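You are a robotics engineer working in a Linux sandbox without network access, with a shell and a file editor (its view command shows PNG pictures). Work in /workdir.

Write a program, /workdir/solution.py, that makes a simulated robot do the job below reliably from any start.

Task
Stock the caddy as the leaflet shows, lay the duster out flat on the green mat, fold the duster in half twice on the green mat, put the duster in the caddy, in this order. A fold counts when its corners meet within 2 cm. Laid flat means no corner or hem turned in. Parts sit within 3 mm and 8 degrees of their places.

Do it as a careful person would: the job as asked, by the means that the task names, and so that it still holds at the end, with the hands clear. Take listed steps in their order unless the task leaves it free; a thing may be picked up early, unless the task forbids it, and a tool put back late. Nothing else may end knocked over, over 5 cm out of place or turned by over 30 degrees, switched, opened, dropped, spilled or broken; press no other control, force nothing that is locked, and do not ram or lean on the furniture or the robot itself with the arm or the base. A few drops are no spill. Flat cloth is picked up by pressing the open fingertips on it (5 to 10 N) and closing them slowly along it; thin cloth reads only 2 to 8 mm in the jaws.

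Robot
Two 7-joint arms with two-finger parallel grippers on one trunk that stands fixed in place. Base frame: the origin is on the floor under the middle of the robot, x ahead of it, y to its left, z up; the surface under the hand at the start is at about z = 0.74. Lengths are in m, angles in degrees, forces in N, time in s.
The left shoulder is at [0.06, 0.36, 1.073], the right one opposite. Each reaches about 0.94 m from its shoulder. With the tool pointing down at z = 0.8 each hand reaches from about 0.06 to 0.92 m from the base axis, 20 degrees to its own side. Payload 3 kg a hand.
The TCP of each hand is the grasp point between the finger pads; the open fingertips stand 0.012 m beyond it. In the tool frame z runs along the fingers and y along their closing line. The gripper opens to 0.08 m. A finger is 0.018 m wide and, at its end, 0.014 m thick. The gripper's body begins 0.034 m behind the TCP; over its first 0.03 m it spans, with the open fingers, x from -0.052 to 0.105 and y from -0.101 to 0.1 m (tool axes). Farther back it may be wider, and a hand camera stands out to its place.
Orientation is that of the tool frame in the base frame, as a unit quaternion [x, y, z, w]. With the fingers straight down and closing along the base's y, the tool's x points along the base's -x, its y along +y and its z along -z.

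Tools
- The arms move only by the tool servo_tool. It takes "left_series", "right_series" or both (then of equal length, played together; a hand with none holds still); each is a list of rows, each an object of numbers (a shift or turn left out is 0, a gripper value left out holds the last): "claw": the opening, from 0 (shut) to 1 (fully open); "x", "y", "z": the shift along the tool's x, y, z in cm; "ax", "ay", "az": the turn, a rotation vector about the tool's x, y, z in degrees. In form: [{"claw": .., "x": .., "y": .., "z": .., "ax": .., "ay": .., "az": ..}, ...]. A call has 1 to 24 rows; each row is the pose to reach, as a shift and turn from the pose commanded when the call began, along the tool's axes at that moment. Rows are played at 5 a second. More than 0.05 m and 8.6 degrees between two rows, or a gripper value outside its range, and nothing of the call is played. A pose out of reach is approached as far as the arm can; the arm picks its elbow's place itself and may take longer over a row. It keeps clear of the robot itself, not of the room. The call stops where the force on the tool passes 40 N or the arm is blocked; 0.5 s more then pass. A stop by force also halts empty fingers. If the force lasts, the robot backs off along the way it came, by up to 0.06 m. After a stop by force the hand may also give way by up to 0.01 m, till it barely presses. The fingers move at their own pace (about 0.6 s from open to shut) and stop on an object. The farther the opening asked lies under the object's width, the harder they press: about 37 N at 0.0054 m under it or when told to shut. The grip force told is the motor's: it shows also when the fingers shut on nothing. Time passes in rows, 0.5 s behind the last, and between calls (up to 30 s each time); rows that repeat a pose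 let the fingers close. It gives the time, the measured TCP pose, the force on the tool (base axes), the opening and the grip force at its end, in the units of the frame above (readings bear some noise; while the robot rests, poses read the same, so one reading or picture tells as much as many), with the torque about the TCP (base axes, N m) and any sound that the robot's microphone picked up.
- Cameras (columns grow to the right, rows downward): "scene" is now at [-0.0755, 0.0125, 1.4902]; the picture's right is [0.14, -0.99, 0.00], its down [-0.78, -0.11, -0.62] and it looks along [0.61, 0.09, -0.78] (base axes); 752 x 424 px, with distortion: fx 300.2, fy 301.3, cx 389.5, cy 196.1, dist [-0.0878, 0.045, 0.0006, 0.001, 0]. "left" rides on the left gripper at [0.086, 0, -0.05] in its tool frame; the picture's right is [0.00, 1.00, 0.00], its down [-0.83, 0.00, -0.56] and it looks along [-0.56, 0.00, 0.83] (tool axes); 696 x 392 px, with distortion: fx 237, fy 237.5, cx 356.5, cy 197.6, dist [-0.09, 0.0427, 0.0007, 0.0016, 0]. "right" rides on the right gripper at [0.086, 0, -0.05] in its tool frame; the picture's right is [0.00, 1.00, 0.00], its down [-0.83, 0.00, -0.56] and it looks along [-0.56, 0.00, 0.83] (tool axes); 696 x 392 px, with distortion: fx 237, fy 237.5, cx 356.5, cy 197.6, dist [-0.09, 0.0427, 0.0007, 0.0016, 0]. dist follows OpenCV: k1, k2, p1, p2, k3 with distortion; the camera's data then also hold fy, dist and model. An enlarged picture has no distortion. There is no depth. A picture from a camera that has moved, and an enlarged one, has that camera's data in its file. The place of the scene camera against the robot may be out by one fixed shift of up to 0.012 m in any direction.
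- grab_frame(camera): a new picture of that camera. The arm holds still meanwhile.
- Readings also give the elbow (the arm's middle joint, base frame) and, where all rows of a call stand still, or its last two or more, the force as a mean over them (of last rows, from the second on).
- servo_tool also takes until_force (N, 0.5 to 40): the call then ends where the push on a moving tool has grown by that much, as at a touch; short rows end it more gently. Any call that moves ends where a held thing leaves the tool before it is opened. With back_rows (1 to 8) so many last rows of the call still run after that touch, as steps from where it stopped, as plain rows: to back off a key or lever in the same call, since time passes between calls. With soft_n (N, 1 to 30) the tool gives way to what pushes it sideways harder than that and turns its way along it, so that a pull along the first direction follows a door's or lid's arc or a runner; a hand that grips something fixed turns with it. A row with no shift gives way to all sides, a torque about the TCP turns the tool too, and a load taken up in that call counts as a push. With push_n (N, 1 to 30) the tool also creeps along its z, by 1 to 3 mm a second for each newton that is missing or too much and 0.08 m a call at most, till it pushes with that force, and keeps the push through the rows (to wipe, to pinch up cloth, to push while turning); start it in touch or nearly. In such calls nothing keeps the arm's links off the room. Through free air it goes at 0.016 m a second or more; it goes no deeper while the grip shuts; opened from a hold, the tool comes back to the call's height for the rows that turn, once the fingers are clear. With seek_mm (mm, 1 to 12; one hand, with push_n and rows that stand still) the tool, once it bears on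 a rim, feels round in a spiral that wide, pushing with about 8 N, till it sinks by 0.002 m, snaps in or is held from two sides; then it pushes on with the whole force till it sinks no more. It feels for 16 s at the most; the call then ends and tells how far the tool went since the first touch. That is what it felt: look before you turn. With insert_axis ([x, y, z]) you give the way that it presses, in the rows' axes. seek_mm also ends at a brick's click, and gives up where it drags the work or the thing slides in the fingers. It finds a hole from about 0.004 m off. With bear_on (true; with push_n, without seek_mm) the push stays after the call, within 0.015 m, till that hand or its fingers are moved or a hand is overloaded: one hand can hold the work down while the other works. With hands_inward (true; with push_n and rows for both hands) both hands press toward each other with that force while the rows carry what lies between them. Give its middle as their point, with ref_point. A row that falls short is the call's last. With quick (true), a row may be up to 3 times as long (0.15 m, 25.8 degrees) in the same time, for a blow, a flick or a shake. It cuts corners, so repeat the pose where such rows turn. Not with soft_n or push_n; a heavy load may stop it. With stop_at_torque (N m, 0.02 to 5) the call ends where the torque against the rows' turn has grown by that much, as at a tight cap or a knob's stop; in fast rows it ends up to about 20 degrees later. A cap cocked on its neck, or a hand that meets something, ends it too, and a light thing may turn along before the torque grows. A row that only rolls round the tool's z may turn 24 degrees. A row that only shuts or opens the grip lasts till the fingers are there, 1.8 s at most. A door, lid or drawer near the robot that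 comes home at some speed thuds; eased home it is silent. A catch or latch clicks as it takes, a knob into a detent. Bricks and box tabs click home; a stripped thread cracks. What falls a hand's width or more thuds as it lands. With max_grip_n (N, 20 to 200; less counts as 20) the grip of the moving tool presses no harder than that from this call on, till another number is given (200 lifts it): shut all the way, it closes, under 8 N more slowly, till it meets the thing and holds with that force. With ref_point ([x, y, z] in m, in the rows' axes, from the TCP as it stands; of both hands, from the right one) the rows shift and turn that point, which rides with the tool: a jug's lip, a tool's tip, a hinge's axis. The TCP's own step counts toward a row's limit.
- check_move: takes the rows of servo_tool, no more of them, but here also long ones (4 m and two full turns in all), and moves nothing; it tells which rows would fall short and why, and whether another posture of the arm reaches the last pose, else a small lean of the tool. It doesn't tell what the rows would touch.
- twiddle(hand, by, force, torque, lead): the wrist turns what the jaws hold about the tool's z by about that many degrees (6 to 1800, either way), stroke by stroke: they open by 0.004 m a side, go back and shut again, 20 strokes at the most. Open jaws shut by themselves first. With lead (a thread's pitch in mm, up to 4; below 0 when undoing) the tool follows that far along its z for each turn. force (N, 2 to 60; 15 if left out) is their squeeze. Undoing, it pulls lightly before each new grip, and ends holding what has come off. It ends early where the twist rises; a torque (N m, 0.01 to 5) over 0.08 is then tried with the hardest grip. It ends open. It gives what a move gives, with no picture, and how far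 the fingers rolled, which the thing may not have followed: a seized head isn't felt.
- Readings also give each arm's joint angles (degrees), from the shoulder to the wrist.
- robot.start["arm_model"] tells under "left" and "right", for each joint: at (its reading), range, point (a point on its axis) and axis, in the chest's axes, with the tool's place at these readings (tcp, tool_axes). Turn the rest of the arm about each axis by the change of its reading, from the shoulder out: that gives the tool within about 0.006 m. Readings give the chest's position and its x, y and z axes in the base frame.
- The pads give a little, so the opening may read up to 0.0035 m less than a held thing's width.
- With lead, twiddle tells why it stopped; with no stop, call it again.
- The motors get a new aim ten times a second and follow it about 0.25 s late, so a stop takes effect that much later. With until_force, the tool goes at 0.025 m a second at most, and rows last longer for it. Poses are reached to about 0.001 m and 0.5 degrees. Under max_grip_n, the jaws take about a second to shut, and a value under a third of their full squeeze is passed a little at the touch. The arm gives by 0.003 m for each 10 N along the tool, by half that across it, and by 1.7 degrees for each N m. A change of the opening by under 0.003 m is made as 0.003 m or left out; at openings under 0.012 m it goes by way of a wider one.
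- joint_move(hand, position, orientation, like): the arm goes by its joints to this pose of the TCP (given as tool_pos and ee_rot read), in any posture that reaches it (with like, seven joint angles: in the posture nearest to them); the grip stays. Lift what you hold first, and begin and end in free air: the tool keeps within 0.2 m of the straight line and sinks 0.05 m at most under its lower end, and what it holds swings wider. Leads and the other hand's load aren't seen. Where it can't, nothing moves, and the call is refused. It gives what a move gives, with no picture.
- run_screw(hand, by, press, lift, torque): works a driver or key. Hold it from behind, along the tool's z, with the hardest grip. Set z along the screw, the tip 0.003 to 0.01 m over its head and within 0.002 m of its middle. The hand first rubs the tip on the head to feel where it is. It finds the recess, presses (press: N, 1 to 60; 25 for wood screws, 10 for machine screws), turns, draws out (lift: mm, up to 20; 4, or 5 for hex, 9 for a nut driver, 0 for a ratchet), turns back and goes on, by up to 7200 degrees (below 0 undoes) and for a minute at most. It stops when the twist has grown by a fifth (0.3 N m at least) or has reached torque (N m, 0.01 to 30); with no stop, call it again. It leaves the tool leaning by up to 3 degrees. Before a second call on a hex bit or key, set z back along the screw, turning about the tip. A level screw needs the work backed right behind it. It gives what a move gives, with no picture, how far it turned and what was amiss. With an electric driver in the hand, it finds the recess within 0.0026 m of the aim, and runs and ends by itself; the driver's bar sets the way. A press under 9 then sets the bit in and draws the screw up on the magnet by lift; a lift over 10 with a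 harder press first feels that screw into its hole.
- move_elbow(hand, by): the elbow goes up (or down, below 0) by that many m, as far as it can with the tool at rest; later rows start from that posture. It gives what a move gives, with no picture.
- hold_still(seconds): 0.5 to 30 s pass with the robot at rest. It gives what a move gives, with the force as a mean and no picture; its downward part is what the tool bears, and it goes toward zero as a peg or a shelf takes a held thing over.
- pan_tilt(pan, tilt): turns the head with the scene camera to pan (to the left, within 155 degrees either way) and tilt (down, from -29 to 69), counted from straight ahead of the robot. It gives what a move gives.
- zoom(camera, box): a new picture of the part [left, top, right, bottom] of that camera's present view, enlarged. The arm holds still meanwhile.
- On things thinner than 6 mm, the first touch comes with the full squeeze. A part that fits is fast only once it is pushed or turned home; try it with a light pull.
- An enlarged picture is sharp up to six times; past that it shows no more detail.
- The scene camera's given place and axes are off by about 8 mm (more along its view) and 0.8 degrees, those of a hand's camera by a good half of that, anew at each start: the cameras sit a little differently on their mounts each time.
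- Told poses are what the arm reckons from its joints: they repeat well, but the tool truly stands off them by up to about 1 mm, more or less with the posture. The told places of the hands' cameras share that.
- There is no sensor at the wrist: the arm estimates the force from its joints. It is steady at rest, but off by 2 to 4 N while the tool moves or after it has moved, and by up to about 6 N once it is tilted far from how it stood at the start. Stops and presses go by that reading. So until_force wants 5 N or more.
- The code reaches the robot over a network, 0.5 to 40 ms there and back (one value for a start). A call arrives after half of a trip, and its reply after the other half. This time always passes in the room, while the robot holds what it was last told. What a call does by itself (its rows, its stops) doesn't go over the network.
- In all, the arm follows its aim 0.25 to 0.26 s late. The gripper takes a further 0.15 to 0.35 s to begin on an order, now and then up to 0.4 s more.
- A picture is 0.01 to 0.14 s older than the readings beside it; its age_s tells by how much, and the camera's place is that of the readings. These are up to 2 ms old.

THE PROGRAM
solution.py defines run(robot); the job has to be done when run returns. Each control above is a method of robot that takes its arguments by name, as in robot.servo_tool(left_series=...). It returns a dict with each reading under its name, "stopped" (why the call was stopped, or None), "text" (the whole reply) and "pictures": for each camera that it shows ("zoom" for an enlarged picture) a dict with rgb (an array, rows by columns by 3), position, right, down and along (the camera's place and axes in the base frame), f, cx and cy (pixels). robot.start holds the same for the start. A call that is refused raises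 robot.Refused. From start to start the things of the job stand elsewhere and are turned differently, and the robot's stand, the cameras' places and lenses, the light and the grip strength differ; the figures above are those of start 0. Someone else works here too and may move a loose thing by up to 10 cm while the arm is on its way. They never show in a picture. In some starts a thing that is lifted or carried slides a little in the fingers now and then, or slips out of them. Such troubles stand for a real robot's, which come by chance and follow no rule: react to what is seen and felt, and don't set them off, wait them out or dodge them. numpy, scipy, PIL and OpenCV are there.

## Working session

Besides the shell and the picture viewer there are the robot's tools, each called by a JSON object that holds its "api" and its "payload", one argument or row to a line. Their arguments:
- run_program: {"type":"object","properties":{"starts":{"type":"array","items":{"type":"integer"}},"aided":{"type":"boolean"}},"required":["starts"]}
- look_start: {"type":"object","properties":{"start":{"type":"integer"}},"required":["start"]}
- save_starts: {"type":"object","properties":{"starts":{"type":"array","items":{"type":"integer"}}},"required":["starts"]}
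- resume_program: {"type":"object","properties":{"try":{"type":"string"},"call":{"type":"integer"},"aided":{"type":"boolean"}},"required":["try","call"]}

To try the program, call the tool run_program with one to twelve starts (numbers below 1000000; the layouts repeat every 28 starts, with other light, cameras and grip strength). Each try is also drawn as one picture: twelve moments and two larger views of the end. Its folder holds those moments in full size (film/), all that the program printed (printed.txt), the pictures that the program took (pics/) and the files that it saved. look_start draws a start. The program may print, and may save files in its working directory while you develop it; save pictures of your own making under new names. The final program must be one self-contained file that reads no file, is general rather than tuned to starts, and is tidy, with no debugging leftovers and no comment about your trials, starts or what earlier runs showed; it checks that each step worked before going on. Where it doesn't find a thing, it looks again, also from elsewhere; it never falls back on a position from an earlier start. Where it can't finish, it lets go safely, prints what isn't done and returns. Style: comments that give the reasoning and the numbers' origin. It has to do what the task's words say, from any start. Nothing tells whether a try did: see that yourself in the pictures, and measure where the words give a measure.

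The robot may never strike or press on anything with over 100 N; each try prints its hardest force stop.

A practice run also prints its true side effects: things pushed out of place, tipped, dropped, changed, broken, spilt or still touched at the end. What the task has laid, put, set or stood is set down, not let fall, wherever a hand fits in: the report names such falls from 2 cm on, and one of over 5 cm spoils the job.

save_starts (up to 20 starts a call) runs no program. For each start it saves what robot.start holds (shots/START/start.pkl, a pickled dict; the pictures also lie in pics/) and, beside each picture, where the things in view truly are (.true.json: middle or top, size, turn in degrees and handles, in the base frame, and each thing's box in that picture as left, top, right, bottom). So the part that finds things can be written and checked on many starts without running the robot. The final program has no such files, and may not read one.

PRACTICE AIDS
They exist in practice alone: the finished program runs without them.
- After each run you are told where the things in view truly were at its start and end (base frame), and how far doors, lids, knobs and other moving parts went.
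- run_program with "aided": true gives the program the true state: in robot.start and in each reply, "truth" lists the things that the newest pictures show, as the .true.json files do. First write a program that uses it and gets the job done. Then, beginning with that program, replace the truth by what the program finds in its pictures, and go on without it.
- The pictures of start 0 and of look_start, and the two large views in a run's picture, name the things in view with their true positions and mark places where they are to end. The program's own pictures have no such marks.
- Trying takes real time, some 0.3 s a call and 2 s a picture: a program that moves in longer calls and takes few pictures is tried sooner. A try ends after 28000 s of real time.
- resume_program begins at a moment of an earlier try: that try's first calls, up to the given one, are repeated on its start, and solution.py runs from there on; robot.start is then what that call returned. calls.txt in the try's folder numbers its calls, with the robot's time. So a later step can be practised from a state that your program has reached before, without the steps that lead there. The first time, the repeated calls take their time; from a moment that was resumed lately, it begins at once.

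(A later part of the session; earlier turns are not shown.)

```bash
cd /workdir && cat src/45_caddy.py src/50_parts.py
```

```text
# ------------------------------------------------------------------------ caddy and leaflet

class Caddy:
    """Where the caddy stands. Its own x runs from the tray to the row of holes."""

    TRAY_MIDDLE, TRAY_HALF = np.array([-0.025, 0.0]), np.array([0.097, 0.099])

    def __init__(self, middle, turn):
        self.middle, self.turn = np.array(middle, float), turn

    def place(self, local, z):
        local = np.asarray(local)
        xy = self.middle + local @ spin(self.turn)[:2, :2].T
        return np.concatenate([xy, np.full(local.shape[:-1] + (1,), z)], -1)

    def hole(self, part):
        return self.place([HOLE_ROW, part.hole], RIM)

    def solids(self):
        """The rack with the holes, and the tray's three other walls."""
        pieces = {"rack": ([HOLE_ROW, 0], [0.028, CADDY_HALF[1]]), "near wall": ([0.003 - CADDY_HALF[0], 0], [0.003, CADDY_HALF[1]]),
                  "left wall": ([0, CADDY_HALF[1] - 0.003], [CADDY_HALF[0], 0.003]),
                  "right wall": ([0, 0.003 - CADDY_HALF[1]], [CADDY_HALF[0], 0.003])}
        return {name: Solid(self.place(middle, RIM / 2), at(half, RIM / 2), spin(self.turn)) for name, (middle, half) in pieces.items()}

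    def local(self, points):
        return (np.asarray(points)[..., :2] - self.middle) @ spin(self.turn)[:2, :2]

    def in_tray(self, points, margin=0.0):
        return (np.abs(self.local(points) - self.TRAY_MIDDLE) < self.TRAY_HALF - margin).all(-1)

    def walls(self, points, margin=0.0):
        """Which of the places are on the wood round the tray."""
        return (np.abs(self.local(points)) < CADDY_HALF + margin).all(-1) & ~self.in_tray(points, margin)

    def floor(self, points):
        """The height at which a thing would rest at each of these places."""
        on_mat = (np.abs(np.asarray(points)[..., :2]) < MAT_HALF).all(-1)
        return np.select([self.in_tray(points), self.walls(points), on_mat], [FELT, RIM, MAT_TOP], 0.0)

    @classmethod
    def pattern(cls, local):
        """1 where the top of the caddy is wood, 0 in the tray, in the holes and around it."""
        wood = (np.abs(local) < CADDY_HALF).all(-1) & ~(np.abs(local - cls.TRAY_MIDDLE) < cls.TRAY_HALF).all(-1)
        for part in PARTS:
            wood &= np.linalg.norm(local - [HOLE_ROW, part.hole], axis=-1) > girth(part) + PLAY
        return wood.astype(np.float32)


def woodness(rgb):
    """High on the caddy's lit top; low in its holes, on felt, table and mat."""
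    return np.clip(rgb[..., 0] - np.maximum(rgb[..., 2], 0.8 * rgb[..., 1]), 0, 45)


def caddy_in(views):
    """The caddy's rough place, by matching the pattern of its top; None if it isn't in view."""
    step = 0.003
    grid = level_grid([0.03, 0.25], [0.33, 0.42], RIM, step)
    total, count = np.zeros((2,) + grid.shape[:2], np.float32)
    for view in views:
        rgb, seen = view.colours(grid)
        total += np.minimum(woodness(rgb) / 20, 1) * seen
        count += seen
    image = total / np.maximum(count, 1)
    local = level_grid([0, 0], 0.15, 0, step)[..., :2]
    best = 0.45, None
    for turn in np.arange(-40, 41, 2.0):
        pattern = Caddy.pattern(local @ spin(turn)[:2, :2])
        match = cv2.matchTemplate(image, pattern, cv2.TM_CCOEFF) / (pattern.var() * pattern.size)
        i, j = np.unravel_index(np.argmax(match), match.shape)
        if match[i, j] > best[0]:
            best = match[i, j], Caddy(grid[i + len(local) // 2, j + len(local) // 2, :2], turn)
    return best[1]


def refine_caddy(caddy, view, empty, hidden=None):
    """The caddy's exact place from the rims of its empty holes and the edges of the rack round
    them; None if these aren't where `caddy` has them. `hidden` tells which points are covered."""
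    local, outward = [], []
    for part in empty:
        half = girth(part) + PLAY
        for angle in np.arange(0, 360, 15.0):
            out, edge = way(angle), way(angle) * half
            if part.square:
                out = way(90 * round(angle / 90))
                edge = out * half + leftward(out) * wrap(angle, 90) / 60 * half
            local.append([HOLE_ROW, part.hole] + edge)
            outward.append(-out)
    for s in np.linspace(-1, 1, 15):
        local += [[CADDY_HALF[0], 0.095 * s], [0.072, 0.085 * s], [0.1 + 0.02 * s, -CADDY_HALF[1]]]
        outward += [[1, 0], [-1, 0], [0, -1]]
    local, outward = np.array(local), np.array(outward, float)
    for reach in (0.005, 0.003, 0.002):
        points, normals = caddy.place(local, RIM), np.c_[outward, np.zeros(len(local))] @ spin(caddy.turn).T
        offsets = edge_offsets(view, points, normals, reach, woodness, 10, run=0.0008)
        free = view.pixels(points)[1] & (True if hidden is None else ~hidden(points))
        found = np.isfinite(offsets) & free
        if found.sum() < max(20, 0.3 * free.sum()):
            return None
        arms = points[found, :2] - caddy.middle
        slopes = np.c_[normals[found, :2], np.radians(arms[:, 0] * normals[found, 1] - arms[:, 1] * normals[found, 0])]
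        fit = least_squares(lambda x: np.r_[soften((slopes @ x - offsets[found]) / (reach / 6)), x / [0.005, 0.005, 1]],
                            np.zeros(3), x_scale=[0.001, 0.001, 0.3])
        caddy = Caddy(caddy.middle + fit.x[:2], caddy.turn + fit.x[2])
    return caddy if np.median(np.abs(slopes @ fit.x - offsets[found])) < 0.0005 else None


def locate_caddy(rig, hand, views, empty):
    """Find the caddy in these views (or new ones), and measure it from close above its holes."""
    for target, distance in (([0.02, 0.33, 0], 0.38), ([0.02, 0.2, 0], 0.42), ([0.05, 0.36, 0], 0.42)):
        caddy = caddy_in(views) if views else None
        if caddy:
            view = look_from(rig, [hand], caddy.place([HOLE_ROW, 0], RIM), 0.24)
            caddy = refine_caddy(caddy, view, empty)
        if caddy:
            return caddy
        views = [look_from(rig, [hand], target, distance)]
    raise Unfinished("the caddy can't be found")


def leaflet_in(views):
    """The leaflet's board as a solid, from the line where its white foot meets the table.

    The board is 0.42 wide and 0.265 high, and leans back by 20 degrees. None if no such line shows."""
    def whiteness(points):
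        total, count = np.zeros((2,) + points.shape[:-1])
        for view in views:
            rgb, seen = view.colours(points)
            total += np.clip(rgb.min(-1) / view.grey.min() - 1, 0, 0.25) * seen
            count += seen
        return total / np.maximum(count, 1)

    slope = np.array([math.tan(math.radians(20)), 0, 1])
    x, turn, y = np.meshgrid(np.arange(0.15, 0.38, 0.002), np.arange(-12, 13.0), np.linspace(-0.16, 0.16, 25), indexing="ij")
    foot = np.stack([x - y * np.tan(np.radians(turn)), 0.29 + y, 0 * x], -1)
    step = (whiteness(foot + 0.006 * slope + [0.001, 0, 0]) - whiteness(foot - [0.004, 0, 0])).mean(-1)
    i, j = np.unravel_index(np.argmax(step), step.shape)
    if step[i, j] < 0.06:
        return None
    axes = spin(turn[i, j, 0]) @ spin(20, [0, 1, 0])
    return Solid([x[i, j, 0], 0.29, 0] + axes @ [0.03, 0, 0.142], [0.03, 0.24, 0.145], axes)


# ------------------------------------------------------------------------- seeing the parts

class Placed:
    """A part somewhere: the middle of its foot, its axes (the third runs from foot to top), and
    how deep it stands in a hole."""

    def __init__(self, part, foot, axes=np.eye(3), sunk=0.0):
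        self.part, self.foot, self.axes, self.sunk = part, np.array(foot, float), axes, sunk
        self.score = 0.0

    def point(self, height):
        return self.foot + height * self.axes[:, 2]

    def moved(self, old, new):
        """The part once the tool that holds it has gone from the old pose to the new."""
        turn = new[1] @ old[1].T
        return Placed(self.part, new[0] + turn @ (self.foot - old[0]), turn @ self.axes)

    def upright(self):
        return self.axes[2, 2] > 0.9

    def solids(self):
        """Body and cap, each drawn out over the shoulder between them."""
        ends = [0] + [low for low, *_ in self.part.sections[1:]] + [stature(self.part)]
        return {(self.part.name, i): Solid(self.point((low + high) / 2), [half, half, (high - low) / 2], self.axes, not self.part.square)
                for i, (low, high, (_, _, half, _)) in enumerate(zip(ends, ends[1:], self.part.sections))}

    def hull(self, margin=0.0):
        """Rings of points round the part."""
        return self.foot + np.array([at(way(angle) * (girth(self.part) + margin), z) for angle in range(0, 360, 45)
                                     for z in np.linspace(-margin, stature(self.part) + margin, 5)]) @ self.axes.T

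    def covers(self, view, points, margin=0.003):
        """Which of the points show within the part's outline in this view."""
        outline = cv2.convexHull(view.pixels(self.hull(margin))[0].astype(np.float32))
        return np.array([cv2.pointPolygonTest(outline, tuple(uv), False) >= 0 for uv in view.pixels(points)[0]])


def outline(part, eye, square):
    """The part's outline from `eye`, in its own frame: points, the ways out, and the colours inside."""
    normals = np.array([at(way(angle), 0) for angle in range(0, 360, 3)])
    points, outward, colours = [], [], []
    for low, high, half, colour in part.sections:
        ring = normals * half
        if square:
            # A superellipse is close to this square with its rounded edges.
            ring = ring / (np.abs(normals) ** 9).sum(1, keepdims=True) ** (1 / 9)
        tangents = np.roll(ring, -1, 0) - np.roll(ring, 1, 0)
        facing = (np.cross(tangents, UP) * (eye - ring))[:, :2].sum(1) > 0
        edges = [(ring[i] + z * UP, UP, normals[i]) for i in np.flatnonzero(facing != np.roll(facing, 1))
                 for z in np.linspace(low + 0.003, high - 0.003, max(3, round((high - low) / 0.005)))]
        for z, end in [(low, -1)] + [(high, 1)] * (high == stature(part)):
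            # An end that faces the eye shows its far rim against the background, else its near rim.
            rim = np.flatnonzero(facing != ((eye[2] - z) * end > 0))
            bevel = (0.0008 if square else 0.0003) * (z == 0 or end > 0)
            edges += [(ring[i] + z * UP - bevel * (normals[i] + end * UP), tangents[i], normals[i] + end * UP)
                      for i in rim if i % 4 == 0]
        for point, tangent, out in edges:
            across = unit(np.cross(tangent, point - eye))
            points.append(point)
            outward.append(across * np.sign(across @ out))
            colours.append(colour)
    return np.array(points), np.array(outward), colours


def difference(a, b):
    """How much two sets of shades differ. A change of hue counts double."""
    light = (b - a).mean(-1)
    return np.hypot(light, 2 * np.linalg.norm(b - a - light[..., None], axis=-1))


def contrast(a, b):
    """From 0 to 1; a half for shades that differ by a quarter."""
    return 1 - 0.25 / (difference(a, b) + 0.25)


def part_scores(part, view, feet, axis):
    """How well the part would fit the view with its foot at each of these places; NaN if unseen.

    Its colours have to show on its front and on its upper end, and have to end at its outline."""
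    axis = np.broadcast_to(axis, feet.shape)
    toward = view.position - feet
    toward = toward - (toward * axis).sum(-1, keepdims=True) * axis
    toward /= np.linalg.norm(toward, axis=1, keepdims=True) + 1e-9
    axes = np.stack([toward, np.cross(axis, toward), axis], 1)
    upright = axis[0, 2] > 0.9
    points, outward, colours = outline(part, np.array([0.17, 0, 0.3] if upright else [0.3, 0, 0.03]), False)
    terms, seen = [], []

    def sample(local, image):
        values, shown = view.colours(feet[:, None] + np.asarray(local) @ axes, image)
        seen.append(shown.all(1))
        return values

    for low, high, half, colour in part.sections:
        # Near the foot and towards their sides, the glossy parts take on the grey of the table.
        front = [at(half * way(angle), z) for angle in (-35, 0, 35) for z in np.linspace(max(low, 0.015), high, 6)[1:-1]]
        mine = np.flatnonzero([c == colour for c in colours])[::2]
        inside, outside = (sample(points[mine] + step * outward[mine], view.shades) for step in (-0.0025, 0.003))
        terms += [sample(front, view.likeness(colour)).mean(1), contrast(inside, outside).mean(1) / 0.75,
                  1 - 0.8 * sample(points[mine] + 0.003 * outward[mine], view.likeness(colour)).mean(1) * (colour != WHITE)]
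    if upright:
        # The upper end may catch the light or lie in the hand's shadow.
        top = [at(0.6 * half * way(angle), high) for angle in range(0, 360, 60)]
        terms.append(0.1 + 0.9 * np.max([sample(top, view.likeness(shade)) for shade in part.top], 0).mean(1))
    return np.where(np.all(seen, 0), np.prod(terms, 0) ** (2 / len(terms)), np.nan)


def agreed(scores):
    """One score from those of several views. A part may be half hidden in one, so the best counts
    double; a place that only one view shows counts less, since a picture of the part may be there."""
    count = np.isfinite(scores).sum(0)
    scores = np.nan_to_num(scores)
    return (scores.sum(0) + 0.5 * scores.max(0)) / (np.maximum(count, min(1.5, len(scores))) + 0.5)


def edges_of(placed, view):
    """The part's outline in this view: points from its foot and the ways out, in the table's axes."""
    points, outward, _ = outline(placed.part, (view.position - placed.foot) @ placed.axes, placed.part.square)
    points, outward = points @ placed.axes.T, outward @ placed.axes.T
    shown = view.pixels(placed.foot + points)[1] & (points @ placed.axes[:, 2] >= placed.sunk - 0.001)
    return points[shown], outward[shown]


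def shifted(placed, move):
    """The part after a shift and a turn (a rotation vector) about its foot."""
    return Placed(placed.part, placed.foot + move[:3], Rotation.from_rotvec(move[3:]).as_matrix() @ placed.axes, placed.sunk)


def fit_part(placed, views, freedoms, reaches=(0.003, 0.002, 0.0015, 0.001, 0.001)):
    """Draw the part's outline onto the nearest edges in the views.

    Each freedom is a move of the size that is to be expected. The score tells the share of the
    outline that has found an edge."""
    freedoms, gone = np.array(freedoms, float), np.zeros(len(freedoms))
    for reach in reaches:
        slopes, offsets, weights = [], [], []
        for view in views:
            points, outward = edges_of(placed, view)
            steps = np.linspace(-reach, reach, 41)
            blur = max(reach / 5, 1.2 * length(placed.foot - view.position) / view.focal[0])
            inside, outside = (view.colours(placed.foot + points[:, None] + outward[:, None] * (steps + side)[:, None], view.shades)[0]
                               for side in (-blur, blur))
            strength = difference(inside, outside)
            best = np.argmax(strength * (1 - 0.5 * (steps / reach) ** 2), 1)
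            slopes.append(np.c_[outward, np.cross(points, outward)] @ freedoms.T)
            offsets.append(steps[best])
            weights.append(np.clip(strength[np.arange(len(best)), best] / 0.15 - 0.3, 0, 1))
        slopes, offsets, weights = map(np.concatenate, (slopes, offsets, weights))
        if len(offsets) < 20:
            return shifted(placed, np.zeros(6))
        x = least_squares(lambda x: np.r_[0.5 * weights * soften((slopes @ x - offsets) / (reach / 4)), gone + x], 0 * gone).x
        placed, gone = shifted(placed, x @ freedoms), gone + x
    placed.score = np.mean(weights * (np.abs(slopes @ x - offsets) < 0.0005))
    return placed


def settle(placed, views):
    """The exact place of a part at rest, and for the square one its turn."""
    if placed.upright():
        freedoms = np.diag([0.005, 0.005, 0.0005, 0, 0, 0.3])[[0, 1, 2, 5] if placed.part.square else [0, 1, 2]]
        starts = [Placed(placed.part, placed.foot, spin(turn), placed.sunk) for turn in range(0, 90, 18 if placed.part.square else 90)]
        return max((fit_part(start, views, freedoms) for start in starts), key=lambda fitted: fitted.score)
    # A fallen part may rest with one end on something.
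    across = np.cross(UP, placed.axes[:, 2])
    freedoms = np.r_[np.diag([0.005, 0.005, 0.002, 0, 0, 0.15])[[0, 1, 2, 5]], [np.r_[0, 0, 0, 0.06 * across]]]
    return fit_part(placed, views, freedoms, (0.005, 0.004, 0.003, 0.002, 0.0015, 0.001, 0.001))


def lying(direction):
    """The axes of a part that lies with its top towards this heading."""
    return spin(direction) @ spin(90, [0, 1, 0])


def find_part(part, views, caddy, centre, half, others, fallen=False):
    """The best place for the part, upright or fallen, within `half` of the centre and off the others.

    The likeliest places by colour are each fitted to the edges. The score is the product of both
    measures: over 0.35 for the part itself, and under 0.25 for other things."""
    spots = level_grid(centre, half, 0, 0.003).reshape(-1, 3)
    spots[:, 2] = caddy.floor(spots)

    def showing(points, colours):
        likely = np.max([np.prod(view.colours(points, view.likeness(colour)), 0) for view in views for colour in colours], 0)
        return likely >= min(0.3, likely.max())

    if fallen:
        # Look for the section that stands out more from the table.
        low, high, _, colour = max(part.sections, key=lambda section: difference(np.log(section[3]), 0))
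        spots = spots + girth(part) * UP
        spots = spots[showing(spots + girth(part) * 0.7 * UP, [colour])]
        spots = spots[::1 + len(spots) // 2500]
        turns = np.array([lying(direction) for direction in range(0, 360, 12)])
        feet = (spots[:, None] - turns[:, :, 2] * (low + high) / 2).reshape(-1, 3)
        axes = np.tile(turns, (len(spots), 1, 1))
    else:
        holes = np.array([at(caddy.hole(host), FELT) for host in PARTS if girth(host) >= girth(part)])
        feet = np.r_[spots, holes[(np.abs(holes[:, :2] - centre[:2]) <= half).all(1)]]
        feet = feet[showing(feet + stature(part) * UP, part.top)]
        axes = np.tile(np.eye(3), (len(feet), 1, 1))
    scores = agreed(np.array([part_scores(part, view, feet, axes[:, :, 2]) for view in views]))
    for solid in (solid for placed in others for solid in placed.solids().values()):
        scores *= solid.distance(feet + axes[:, :, 2] * stature(part) / 2) > girth(part) / 2
    # The duster's folds can pass for brass or for the yellow bottle, but no part lies amid its orange.
    around = (feet + axes[:, :, 2] * stature(part) / 2)[:, None] + 0.025 * np.array([at(way(angle), 0) for angle in range(0, 360, 45)])
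    scores *= np.mean([orange(view, around, caddy)[0] for view in views], (0, 2)) < 0.3
    found = []
    while len(found) < 4 and (not found or scores.max() > 0.2):
        i = np.argmax(scores)
        placed = settle(Placed(part, feet[i], axes[i], 0 if fallen else caddy.floor(feet[i]) - feet[i, 2]), views)
        placed.score *= scores[i]
        found.append(placed)
        scores[np.linalg.norm(feet - feet[i], axis=1) < 0.015] = 0
    return max(found, key=lambda placed: placed.score)


def find_in_hand(expected, view, R, doubt):
    """Where the part is between the fingers, if known to about `doubt`. The pads keep it in their
    plane and all but upright, but it may have slid down between them as far as they reach."""
    pivot = expected.point(expected.part.grip)
    swing, rock = (np.r_[np.cross(axis, expected.foot - pivot), axis] for axis in (R[:, 1], R[:, 0]))
    down, forward = np.r_[-expected.axes[:, 2], 0, 0, 0], np.r_[np.cross(R[:, 1], expected.axes[:, 2]), 0, 0, 0]
    small = [np.r_[doubt * R[:, 1], 0, 0, 0], doubt * forward, 0.005 * rock, 0.006 * swing]
    best = fit_part(expected, [view], small + [0.0003 * down], np.array([3, 2, 1.5, 1, 1]) * min(doubt / 2, 0.001))
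    to_beat = best.score + 0.08
    if to_beat < 0.95:
        for slide in np.arange(0.003, 0.03, 0.003):
            fitted = fit_part(shifted(expected, slide * down), [view], small + [0.002 * down])
            if fitted.score > to_beat:
                best, to_beat = fitted, fitted.score
    return best
```

```bash
cd /workdir && cat src/55_stock.py
```

```text
# ------------------------------------------------------------------------ stocking the caddy

class Stocking:
    """Puts the parts in their holes one after the other, and keeps track of where they all are."""

    FIELD = np.array([0.04, 0.37]), np.array([0.24, 0.19])   # middle and half size of the caddy's part of the table
    SURE = 0.3                                               # the least score of find_part that is believed
    SLIDE = 0.025                                            # how far a part can slide down the pads and still be held
    CARRY = 0.1                                              # m/s: slow enough for a part that slips to land on its foot

    def __init__(self, rig, hand):
        self.rig, self.hand = rig, hand
        self.caddy, self.places, self.seated, self.views = None, {}, [], []

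    def run(self):
        self.survey()
        for _ in range(30):
            if not self.empty():
                return
            part = self.empty()[0]
            if part.name not in self.places:
                self.search(part)
            placed = self.approach(self.places[part.name])
            if placed is None:
                done = self.forget(part)
            elif not placed.upright():
                done = self.stand_up(placed)
            elif placed.sunk > 0.01 and length(placed.foot[:2] - self.caddy.hole(part)[:2]) < 0.004:
                done = self.check_seat(part)
            else:
                done = self.take(placed) and self.insert(part) and self.check_seat(part)
            if not done:
                self.survey()
        raise Unfinished("the %s won't go into its hole" % self.empty()[0].name)

    # What is where.

    def empty(self):
        return [part for part in PARTS if part not in self.seated]

    def note(self, placed):
        self.places[placed.part.name] = placed
        self.rig.solids.update(placed.solids())

    def forget(self, part):
        self.places.pop(part.name, None)
        for i in range(len(part.sections)):
            self.rig.solids.pop((part.name, i), None)

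    def others(self, part):
        return [placed for placed in self.places.values() if placed.part != part]

    def set_caddy(self, caddy):
        self.caddy = caddy
        self.rig.solids.update(caddy.solids())
        for part in self.seated:
            self.note(Placed(part, at(caddy.hole(part), FELT), spin(caddy.turn), RIM - FELT))

    def look_over(self, middle, half):
        """Wide and enlarged views of a field from three sides, since parts hide each other."""
        wide, enlarged = [], []
        corners = [at(middle + half * [x, y], z) for x in (-1, 1) for y in (-1, 1) for z in (0, 0.09)]
        for side in (-90, 180, 90):
            wide.append(look_from(self.rig, [self.hand], at(middle, 0.02), 0.42, side + np.arange(-30, 31, 15), (0, 10), FULL_OPENING))
            enlarged.append(self.rig.zoom(wide[-1], corners))
        return wide, enlarged

    def best_place(self, part, views, middle, half):
        """Upright if it is plainly seen so; else upright or fallen, whichever fits better."""
        placed = find_part(part, views, self.caddy, middle, half, self.others(part))
        if placed.score < 0.6:
            fallen = find_part(part, views, self.caddy, middle, half, self.others(part), fallen=True)
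            placed = fallen if fallen.score > 1.15 * placed.score else placed
        return placed if placed.score > self.SURE else None

    def survey(self):
        rig = self.rig
        wide, self.views = self.look_over(self.FIELD[0], self.FIELD[1] - 0.03)
        rig.solids["leaflet"] = leaflet_in(wide) or rig.solids["leaflet"]
        self.set_caddy(locate_caddy(rig, self.hand, wide, self.empty()))
        # A part that has been stood on the mat is out of these views, and keeps its place.
        sought = [part for part in self.empty() if part.name not in self.places or self.places[part.name].foot[1] > MAT_HALF[1]]
        for part in sought:
            self.forget(part)
        for part in sought:
            placed = self.best_place(part, self.views, *self.FIELD)
            if placed:
                self.note(placed)
        rig.solids.pop("unseen", None)

    def follow_caddy(self):
        """Look whether the caddy, with no empty hole left to measure it by, has been moved."""
        view = look_from(self.rig, [self.hand], at(self.caddy.middle, 0), 0.42, opening=FULL_OPENING)
        caddy = caddy_in([view])
        if caddy and (length(caddy.middle - self.caddy.middle) > 0.008 or abs(caddy.turn - self.caddy.turn) > 4):
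            self.set_caddy(caddy)

    def search(self, part):
        """Look for a part that the survey has missed: again, and then wherever it may have rolled."""
        for middle in ([-0.08, 0.4], [0.16, 0.38], [0, 0.02], [0, 0.62], [0.28, 0.05]):
            middle, half = np.array(middle), np.array([0.2, 0.18])
            self.views = self.look_over(middle, half - 0.03)[1]
            placed = self.best_place(part, self.views, middle, half)
            if placed:
                return self.note(placed)
        raise Unfinished("the %s can't be found" % part.name)

    # Taking a part.

    @staticmethod
    def gape(part, room=0.007):
        return 2 * (girth(part) + room)

    def plan(self, placed):
        """The tool's axes for taking an upright part and for putting it in, with a posture for each."""
        rig, part, best = self.rig, placed.part, None
        own = [(part.name, i) for i in range(len(part.sections))]
        grip, seat = placed.point(part.grip), at(self.caddy.hole(part), FELT + part.grip)
        takes = heading(placed.axes[:, 0]) + np.arange(0, 360, 90 if part.square else 15)
        # The camera goes on the side of the empty holes, from where it sees into the hole.
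        puts = self.caddy.turn + np.arange(-180, 1, 90 if part.square else 15)
        for lean in (0, -10, 10, -18, 18):
            take, q_take = rig.weigh(self.hand, [[(grip + rise * UP, downward(side, lean)) for rise in (0.07, 0.015, 0)] for side in takes],
                                     self.gape(part), own + list(self.caddy.solids()))
            put, q_put = rig.weigh(self.hand, [[(seat + rise * UP, downward(side, lean)) for rise in (0.05, 0.015, 0)] for side in puts],
                                   self.gape(part, 0.004), own + list(self.caddy.solids()))
            cost = take[:, None] + put + 0.2 * np.abs(q_take[:, None, 0, 6] - q_put[:, 0, 6]) + 0.04 * abs(lean)
            cost += 20 * ((take[:, None] > 10) + (put > 10))
            i, j = np.unravel_index(np.argmin(cost), cost.shape)
            if best is None or cost[i, j] < best[0]:
                best = cost[i, j], (downward(takes[i], lean), q_take[i, 0]), (downward(puts[j], lean), q_put[j, 0])
        return best[1:]

    def approach(self, placed):
        """Measure the part from just above it. It may have been moved meanwhile, and so may its
        neighbours; then the hand goes on to where it is now. None if it isn't to be seen there."""
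        rig, part = self.rig, placed.part
        for _ in range(4):
            if placed.upright():
                (R, posture), _ = self.grips = self.plan(placed)
                rig.travel(self.hand, (placed.point(stature(part)) - 0.05 * R[:, 2], R), posture, opening=self.gape(part))
                view = rig.look(self.hand)
            else:
                view = look_from(rig, [self.hand], placed.point(stature(part) / 2), 0.2, opening=FULL_OPENING)
            seen = self.best_place(part, [rig.zoom(view, placed.hull(0.02))], placed.point(stature(part) / 2)[:2], np.full(2, 0.03))
            if seen is None or seen.score < 0.45 or seen.upright() != placed.upright():
                wider = self.best_place(part, [view], placed.foot[:2], np.full(2, 0.12))
                seen = wider if seen is None or (wider and wider.score > seen.score) else seen
            if seen is None:
                return None
            self.note(seen)
            settled = length(seen.foot - placed.foot) < 0.008 and seen.upright() == placed.upright()
            for neighbour in self.empty()[1:]:
                near = find_part(neighbour, [view], self.caddy, seen.foot[:2], np.full(2, 0.07), self.others(neighbour))
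                known = self.places.get(neighbour.name)
                if near.score > 0.55 and (known is None or length(near.foot - known.foot) > 0.012):
                    self.note(near)
                    settled = False
            placed = seen
            if settled:
                return placed
        return None

    def holds(self, part):
        """The pads give by up to 3.5 mm, and the thinnest place that is gripped is a cap."""
        return 2 * part.sections[-1][2] - 0.0045 < self.rig.opening(self.hand) < 2 * girth(part) + 0.003

    def grasp(self, placed, pose):
        """Close the fingers on the part at this pose, lift it clear of the caddy and keep hold of it."""
        rig, hand, part = self.rig, self.hand, placed.part
        above = at(pose[0], max(pose[0][2] + 0.03, placed.hull()[:, 2].max() + TIP + 0.012))
        if rig.glide({hand: [(above, pose[1])]}, 0.15, self.gape(part)) or rig.glide({hand: [pose]}, 0.025, ease=1, until_force=12):
            return self.let_go(part)
        rig.set_opening([hand], 0, 6)
        if not self.holds(part):
            return self.let_go(part)
        self.forget(part)
        p, R = rig.pose(hand)
        # The fingers centre the part between them.
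        self.held = Placed(part, placed.foot + R[:, 1] * (R[:, 1] @ (p - placed.foot)), placed.axes).moved((p, R), (np.zeros(3), np.eye(3)))
        rig.loads[hand] = np.r_[self.held.hull(), self.held.hull() - self.SLIDE * R[2]]
        rig.glide({hand: [(p + (max(placed.sunk, 0) + 0.03) * UP, R)]}, self.CARRY)
        return self.holds(part) or self.let_go(part)

    def take(self, placed):
        R = self.grips[0][0]
        if placed.part.square:
            R = spin(wrap(heading(placed.axes[:, 0]) - heading(R[:, 0]), 90)) @ R
        return self.grasp(placed, (placed.point(placed.part.grip), R))

    def let_go(self, part, room=0.004):
        """Open a little, so as not to touch the neighbours, and rise. Always False."""
        rig, hand = self.rig, self.hand
        rig.set_opening([hand], max(self.gape(part, room), rig.opening(hand)), 5)
        rig.loads[hand] = np.zeros((0, 3))
        p, R = rig.pose(hand)
        rig.glide({hand: [(at(p, max(p[2] + 0.02, 0.14)), R)]}, 0.15)
        return False

    # Putting it in.

    def in_hand(self):
        return self.held.moved((np.zeros(3), np.eye(3)), self.rig.pose(self.hand))

    def tool_for(self, foot):
        """The tool's pose at which the held part stands upright with its foot there."""
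        held, (p, R) = self.in_hand(), self.rig.pose(self.hand)
        turn = Rotation.align_vectors([UP], [held.axes[:, 2]])[0].as_matrix()
        if held.part.square:
            turn = spin(wrap(self.caddy.turn - heading(turn @ held.axes[:, 0]), 90)) @ turn
        return foot + turn @ (p - held.foot), turn @ R

    def measure(self, part, doubt):
        """Find the held part and its hole in one picture, so that the camera's errors cancel."""
        rig, hand = self.rig, self.hand
        expected, hole = self.in_hand(), self.caddy.hole(part)
        wide = rig.look(hand)
        view = rig.zoom(wide, np.r_[expected.hull(0.01), hole + 0.04 * level_grid([0, 0], 1, 0, 1).reshape(-1, 3)])
        opening, view.opening = view.opening, FULL_OPENING   # the part hides the fingers, not they the part
        held = find_in_hand(expected, view, rig.pose(hand)[1], doubt)
        self.held = held.moved(rig.pose(hand), (np.zeros(3), np.eye(3)))
        view.opening = opening
        caddy = refine_caddy(self.caddy, view, self.empty(), lambda points: held.covers(view, points))
        if caddy:
            self.set_caddy(caddy)
        return caddy is not None

    def insert(self, part):
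        rig, hand = self.rig, self.hand
        for _ in range(3):
            R, posture = self.grips[1]
            rig.travel(hand, (self.caddy.hole(part) + (self.SLIDE + 0.005) * UP - R @ self.held.foot, R), posture, speed=self.CARRY)
            if not self.holds(part):
                return self.let_go(part)
            if self.measure(part, 0.002):
                break
            # The caddy isn't where it stood: find it again, and plan anew for that place.
            self.set_caddy(locate_caddy(rig, hand, [], self.empty()))
            self.grips = self.grips[0], self.replan(part)
        # Errors lie mostly along the camera's line of sight, so later tries are staggered that way.
        for k, nudge in enumerate((0, 0, 0.0012, -0.0012, 0.0024, -0.0024)):
            rig.glide({hand: [self.tool_for(self.caddy.hole(part) + 0.007 * UP)]}, 0.05)
            if not self.holds(part):
                return self.let_go(part)
            self.measure(part, 0.001)
            foot = self.caddy.hole(part) + nudge * at(unit(rig.pose(hand)[1][:2, 0]), 0)
            rig.glide({hand: [self.tool_for(foot + 0.003 * UP)]}, 0.05, ease=1, rest=1)
            rig.glide({hand: [self.tool_for(at(foot, FELT - 0.003))]}, 0.012, ease=1, until_force=6)
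            if not self.holds(part):
                return self.let_go(part)
            depth = RIM - self.in_hand().foot[2]
            if depth > 0.019:
                self.let_go(part)
                return True
            if depth < 0.005:
                # It stands on the rim, which tells how high its foot is in the hand.
                self.held.foot += rig.pose(hand)[1].T @ (0.7 * depth * UP)
            p, R = rig.pose(hand)
            rig.glide({hand: [(p + (depth + 0.004) * UP, R)]}, 0.05)
        self.put_down(part)
        return False

    def replan(self, part):
        """The tool's axes and posture for putting the held part into its hole, at the lean it has."""
        lean = math.degrees(math.asin(self.held.axes[0, 2]))
        turns = [downward(side, lean) for side in self.caddy.turn + np.arange(-180, 1, 90 if part.square else 15)]
        seat = at(self.caddy.hole(part), FELT + part.grip)
        cost, q = self.rig.weigh(self.hand, [[(seat + rise * UP, R) for rise in (0.05, 0)] for R in turns], self.gape(part, 0.004),
                                 list(self.caddy.solids()))
        return turns[np.argmin(cost)], q[np.argmin(cost), 0]

    def check_seat(self, part):
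        """See that the part stands in its hole, all the way down."""
        rig = self.rig
        expected = Placed(part, at(self.caddy.hole(part), FELT), spin(self.caddy.turn), RIM - FELT)
        view = rig.zoom(rig.look(self.hand), expected.hull(0.01))
        fitted = fit_part(expected, [view], np.diag([0.002, 0.002, 0.002, 0, 0, 0])[:3])
        if fitted.score < 0.5 or length(fitted.foot - expected.foot) > 0.005:
            return False
        self.seated.append(part)
        self.set_caddy(self.caddy)
        return True

    # A part that has fallen over or is held badly is stood on the mat, and taken anew from there.

    def put_down(self, part):
        rig, hand = self.rig, self.hand
        foot = np.array([-0.05, 0.08, MAT_TOP])
        p, R = self.tool_for(foot)
        rig.travel(hand, (p + 0.03 * UP, R), speed=self.CARRY)
        self.set_on_foot(part, foot)

    def set_on_foot(self, part, foot):
        """Lower the held part till it touches, open, and draw the fingers back along themselves."""
        rig, hand = self.rig, self.hand
        if not self.holds(part):
            return self.let_go(part)
        rig.glide({hand: [self.tool_for(foot + 0.012 * UP)]}, 0.05)
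        rig.glide({hand: [self.tool_for(foot - 0.008 * UP)]}, 0.012, ease=1, until_force=5)
        self.note(Placed(part, at(self.in_hand().foot, foot[2]), spin(heading(rig.pose(hand)[1][:, 1]))))
        rig.set_opening([hand], self.gape(part, 0.015), 5)
        rig.loads[hand] = np.zeros((0, 3))
        p, R = rig.pose(hand)
        back = p - 0.05 * R[:, 2]
        rig.glide({hand: [(back, R), (at(back, 0.18), R), (at(back, 0.2), downward(heading(R[:, 1]) + 90))]}, 0.15)
        return True

    def stand_up(self, placed):
        """Take a fallen part from above with the camera at its top end, and tip the hand up by a
        quarter turn, till it points nearly level and the part is upright."""
        rig, hand, part = self.rig, self.hand, placed.part
        own = [(part.name, i) for i in range(len(part.sections))]
        side, floor = heading(placed.axes[:, 2]), placed.foot[2] - girth(part)
        options = [(height, lean) for height in (0.8, 0.65, 0.95) for lean in (-15, -22, -8)]
        poses = []
        for height, lean in options:
            p, R = placed.point(height * part.sections[0][1]), downward(side, lean)
            poses.append((at(p, max(p[2], floor + 0.0165)), R))
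        cost, q = rig.weigh(hand, [[(p + 0.06 * UP, R), (p, R)] for p, R in poses], self.gape(part, 0.005), own)
        best = np.argmin(cost + 0.2 * np.arange(len(cost)))
        (height, lean), pose = options[best], poses[best]
        rig.travel(hand, (pose[0] + 0.06 * UP, pose[1]), q[best, 0], opening=self.gape(part))
        if not self.grasp(placed, pose):
            return False
        spots = list(itertools.product((-0.09, 0, 0.09), (0.08, -0.02), range(0, 360, 20)))
        paths = [[(np.array([x, y, 0.13]), downward(side, lean + turn)) for turn in (0, 30, 60, 90)]
                 + [(np.array([x, y, MAT_TOP + height * part.sections[0][1]]), downward(side, lean + 90))] for x, y, side in spots]
        cost, q = rig.weigh(hand, paths, self.gape(part, 0.015))
        arm = rig.arms[hand]
        cost += 300 * np.maximum(0, 0.015 - (arm.balls(q[:, -1])[:, 8:, 2] - arm.RADII[8:]).min(1))
        best = np.argmin(cost + rig.effort(hand, q[:, 0]))
        rig.travel(hand, paths[best][0], q[best, 0], speed=self.CARRY)
        if self.holds(part):
            rig.glide({hand: paths[best][1:-1]}, self.CARRY)
        return self.set_on_foot(part, at(spots[best], MAT_TOP))
```

```bash
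cd /workdir && cat src/60_outline.py src/90_run.py
```

```text
# ------------------------------------------------------------------------ seeing the duster

def on_table(points, margin=0.0):
    xy = np.asarray(points)[..., :2]
    return ((xy > TABLE[0] + margin) & (xy < TABLE[1] - margin)).all(-1)


def orange(view, points, caddy):
    """Which of the points show the duster's colour, and which show at all.

    The limit lies halfway between the duster and the mat or table. Wood is nearer to it in hue, so
    the test is stricter on the caddy's walls and on the benches."""
    shades, seen = view.colours(points, view.shades)
    red, green, blue = np.moveaxis(shades, -1, 0)
    wood = ~on_table(points) | caddy.walls(points, 0.012)
    return seen & (red - green > np.where(wood, 0.47, 0.22)) & (green - blue > np.where(wood, 0.3, 0.08)), seen


# A pointed place of the outline, the way from it into the cloth, and the chance that it is a corner.
Tip = namedtuple("Tip", "point inward chance")


class Shape:
    """The duster as seen from above: its outline, counter-clockwise and with a point every
    millimetre, and the tightest box round it."""

    def __init__(self, outline, whole, view):
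        ring = outline if cv2.contourArea(outline.astype(np.float32), True) > 0 else outline[::-1]
        ring = ndimage.gaussian_filter1d(ring, 0.8, axis=0, mode="wrap")
        marks = np.cumsum(np.linalg.norm(ring - np.roll(ring, 1, 0), axis=1))
        self.outline = np.stack([np.interp(np.arange(0, marks[-1], 0.001), marks, ring[:, i], period=marks[-1]) for i in (0, 1)], 1)
        self.whole, self.view = whole, view
        points = self.outline.astype(np.float32) * 1000
        moments = cv2.moments(points)
        self.area = moments["m00"] / 1e6
        self.middle = np.array([moments["m10"], moments["m01"]]) / moments["m00"] / 1000
        box = cv2.boxPoints(cv2.minAreaRect(points)).astype(float) / 1000
        self.box = np.array(sorted(box, key=lambda corner: heading(corner - box.mean(0))))
        self.corners = self.frame()
        self.sides = sides(self.corners)
        self.middles = self.corners + self.sides / 2
        self.lengths = np.linalg.norm(self.sides, axis=1)
        self.shortfalls = np.array([length(corner - self.nearest(corner)) for corner in self.corners])

    def nearest(self, point):
        return self.outline[np.argmin(np.linalg.norm(self.outline - point, axis=1))]

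    def point(self, index):
        return self.outline[index % len(self.outline)]

    def bends(self, reach):
        """By how much the outline turns left at each point, over `reach` mm either way."""
        a, b = self.outline - np.roll(self.outline, reach, 0), np.roll(self.outline, -reach, 0) - self.outline
        return np.degrees(np.arctan2(a[:, 0] * b[:, 1] - a[:, 1] * b[:, 0], (a * b).sum(1)))

    def signs(self, index, held):
        """What speaks for a corner of the duster at this point of the outline."""
        point = self.point(index)
        trailing = lately_held = 0.0
        if held is not None:
            chord = held[-1] - held[0]
            share = np.clip((self.outline - held[0]) @ chord / (chord @ chord + 1e-9), 0, 1)
            depths = np.linalg.norm(self.outline - held[0] - share[:, None] * chord, axis=1)
            trailing = math.exp((depths[index] - depths.max()) / 0.025)
            lately_held = math.exp(-np.linalg.norm(held - point, axis=1).min() / 0.04)
        far = np.clip((np.linalg.norm(self.outline - point, axis=1).max() - 0.28) / 0.05, 0, 1)
        square = math.exp(-sum(((self.bends(reach)[index] - 88) / 30) ** 2 for reach in (8, 25)) / 2)
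        return np.array([1, trailing, lately_held, far, square])

    def tips(self, held):
        bends, tips = self.bends(12), []
        for index in np.flatnonzero((bends > 35) & (bends == ndimage.maximum_filter1d(bends, 25, mode="wrap"))):
            inward = leftward(unit(self.point(index + 22) - self.point(index - 22)))
            tips.append(Tip(self.point(index), inward, 1 / (1 + math.exp(-self.signs(index, held) @ [-2.2, 3.2, 3.0, 1.5, 1.5]))))
        return tips

    def frame(self):
        """Where the straight lines along the four sides meet: the corners as they would lie if none
        of them curled."""
        normals, offsets = [], []
        for corner, side in zip(self.box, sides(self.box)):
            along, inward = (self.outline - corner) @ unit(side), (self.outline - corner) @ leftward(unit(side))
            middle = (np.abs(along / length(side) - 0.5) < 0.33) & (inward < 0.04)
            slope, start = np.polyfit(along[middle], inward[middle], 1) if middle.sum() > 20 else (0, 0)
            normals.append(leftward(unit(side)) - slope * unit(side))
            offsets.append(normals[-1] @ corner + start)
        return np.array([np.linalg.lstsq([normals[i - 1], normals[i]], [offsets[i - 1], offsets[i]], rcond=None)[0] for i in range(4)])

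    def facing(self, direction):
        """The number of the side that faces this way."""
        return int(np.argmax(self.sides @ leftward(direction) / self.lengths))


def sides(corners):
    """From each corner to the next."""
    return np.roll(corners, -1, 0) - corners


def shape_in(view, caddy, middle, half, step):
    """The largest orange patch within `half` of this place, if it is large enough to be the duster."""
    grid = level_grid(middle, half, MAT_TOP + 0.002, step)
    mask, seen = orange(view, grid, caddy)
    patch = next(blobs(ndimage.binary_opening(mask, iterations=2)), None)
    if patch is None or patch.sum() * step ** 2 < 0.004:
        return None
    patch = ndimage.binary_dilation(patch, iterations=3, mask=mask)   # gives the corners their tips back
    outline = max(cv2.findContours(patch.astype(np.uint8), cv2.RETR_EXTERNAL, cv2.CHAIN_APPROX_NONE)[0], key=len)[:, 0]
    whole = not (patch & ~ndimage.binary_erosion(seen, iterations=2)).any()
    return Shape(grid[outline[:, 1], outline[:, 0], :2], whole, view)


def find_duster(rig, caddy, expected):
    """Look straight down on the duster: where it is expected, and else all over the table."""
    places = [expected, [0.12, 0], [0.3, 0], [0, 0.3], [0, -0.15], [0.2, 0.3]]
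    for _ in range(9):
        if not places:
            break
        view = look_from(rig, HANDS, at(places.pop(0), 0), 0.42, opening=FULL_OPENING)
        shape = shape_in(view, caddy, [0.12, 0.1], [0.36, 0.5], 0.003)
        if shape and shape.whole:
            low, high = shape.outline.min(0) - 0.02, shape.outline.max(0) + 0.02
            enlarged = rig.zoom(view, [at(point + 0.02 * unit(point - shape.middle), 0) for point in shape.outline[::5]])
            return shape_in(enlarged, caddy, (low + high) / 2, (high - low) / 2, 0.001) or shape
        if shape:
            places.insert(0, shape.middle)
    raise Unfinished("the duster can't be found")


# ----------------------------------------------------------------------------------- the job

def run(robot):
    rig, stocking, left_to_do = Rig(robot), None, "the caddy isn't stocked, and the duster isn't folded and put away"
    try:
        find_table(rig)
        hand = min(HANDS, key=lambda each: length(rig.arms[each].shoulder[:2] - Stocking.FIELD[0]))
        calibrate(rig, hand, move_mat=True)
        stocking = Stocking(rig, hand)
        stocking.run()
        left_to_do = "the duster isn't folded and put away"
        calibrate(rig, other(hand), move_mat=False)
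        Duster(rig, stocking).run()
    except Unfinished as reason:
        if stocking and len(rig.loads[stocking.hand]):
            stocking.put_down(stocking.held.part)
        print("Not done: %s, because %s." % (left_to_do, reason))
    for hand in HANDS:
        rig.park(hand)
```

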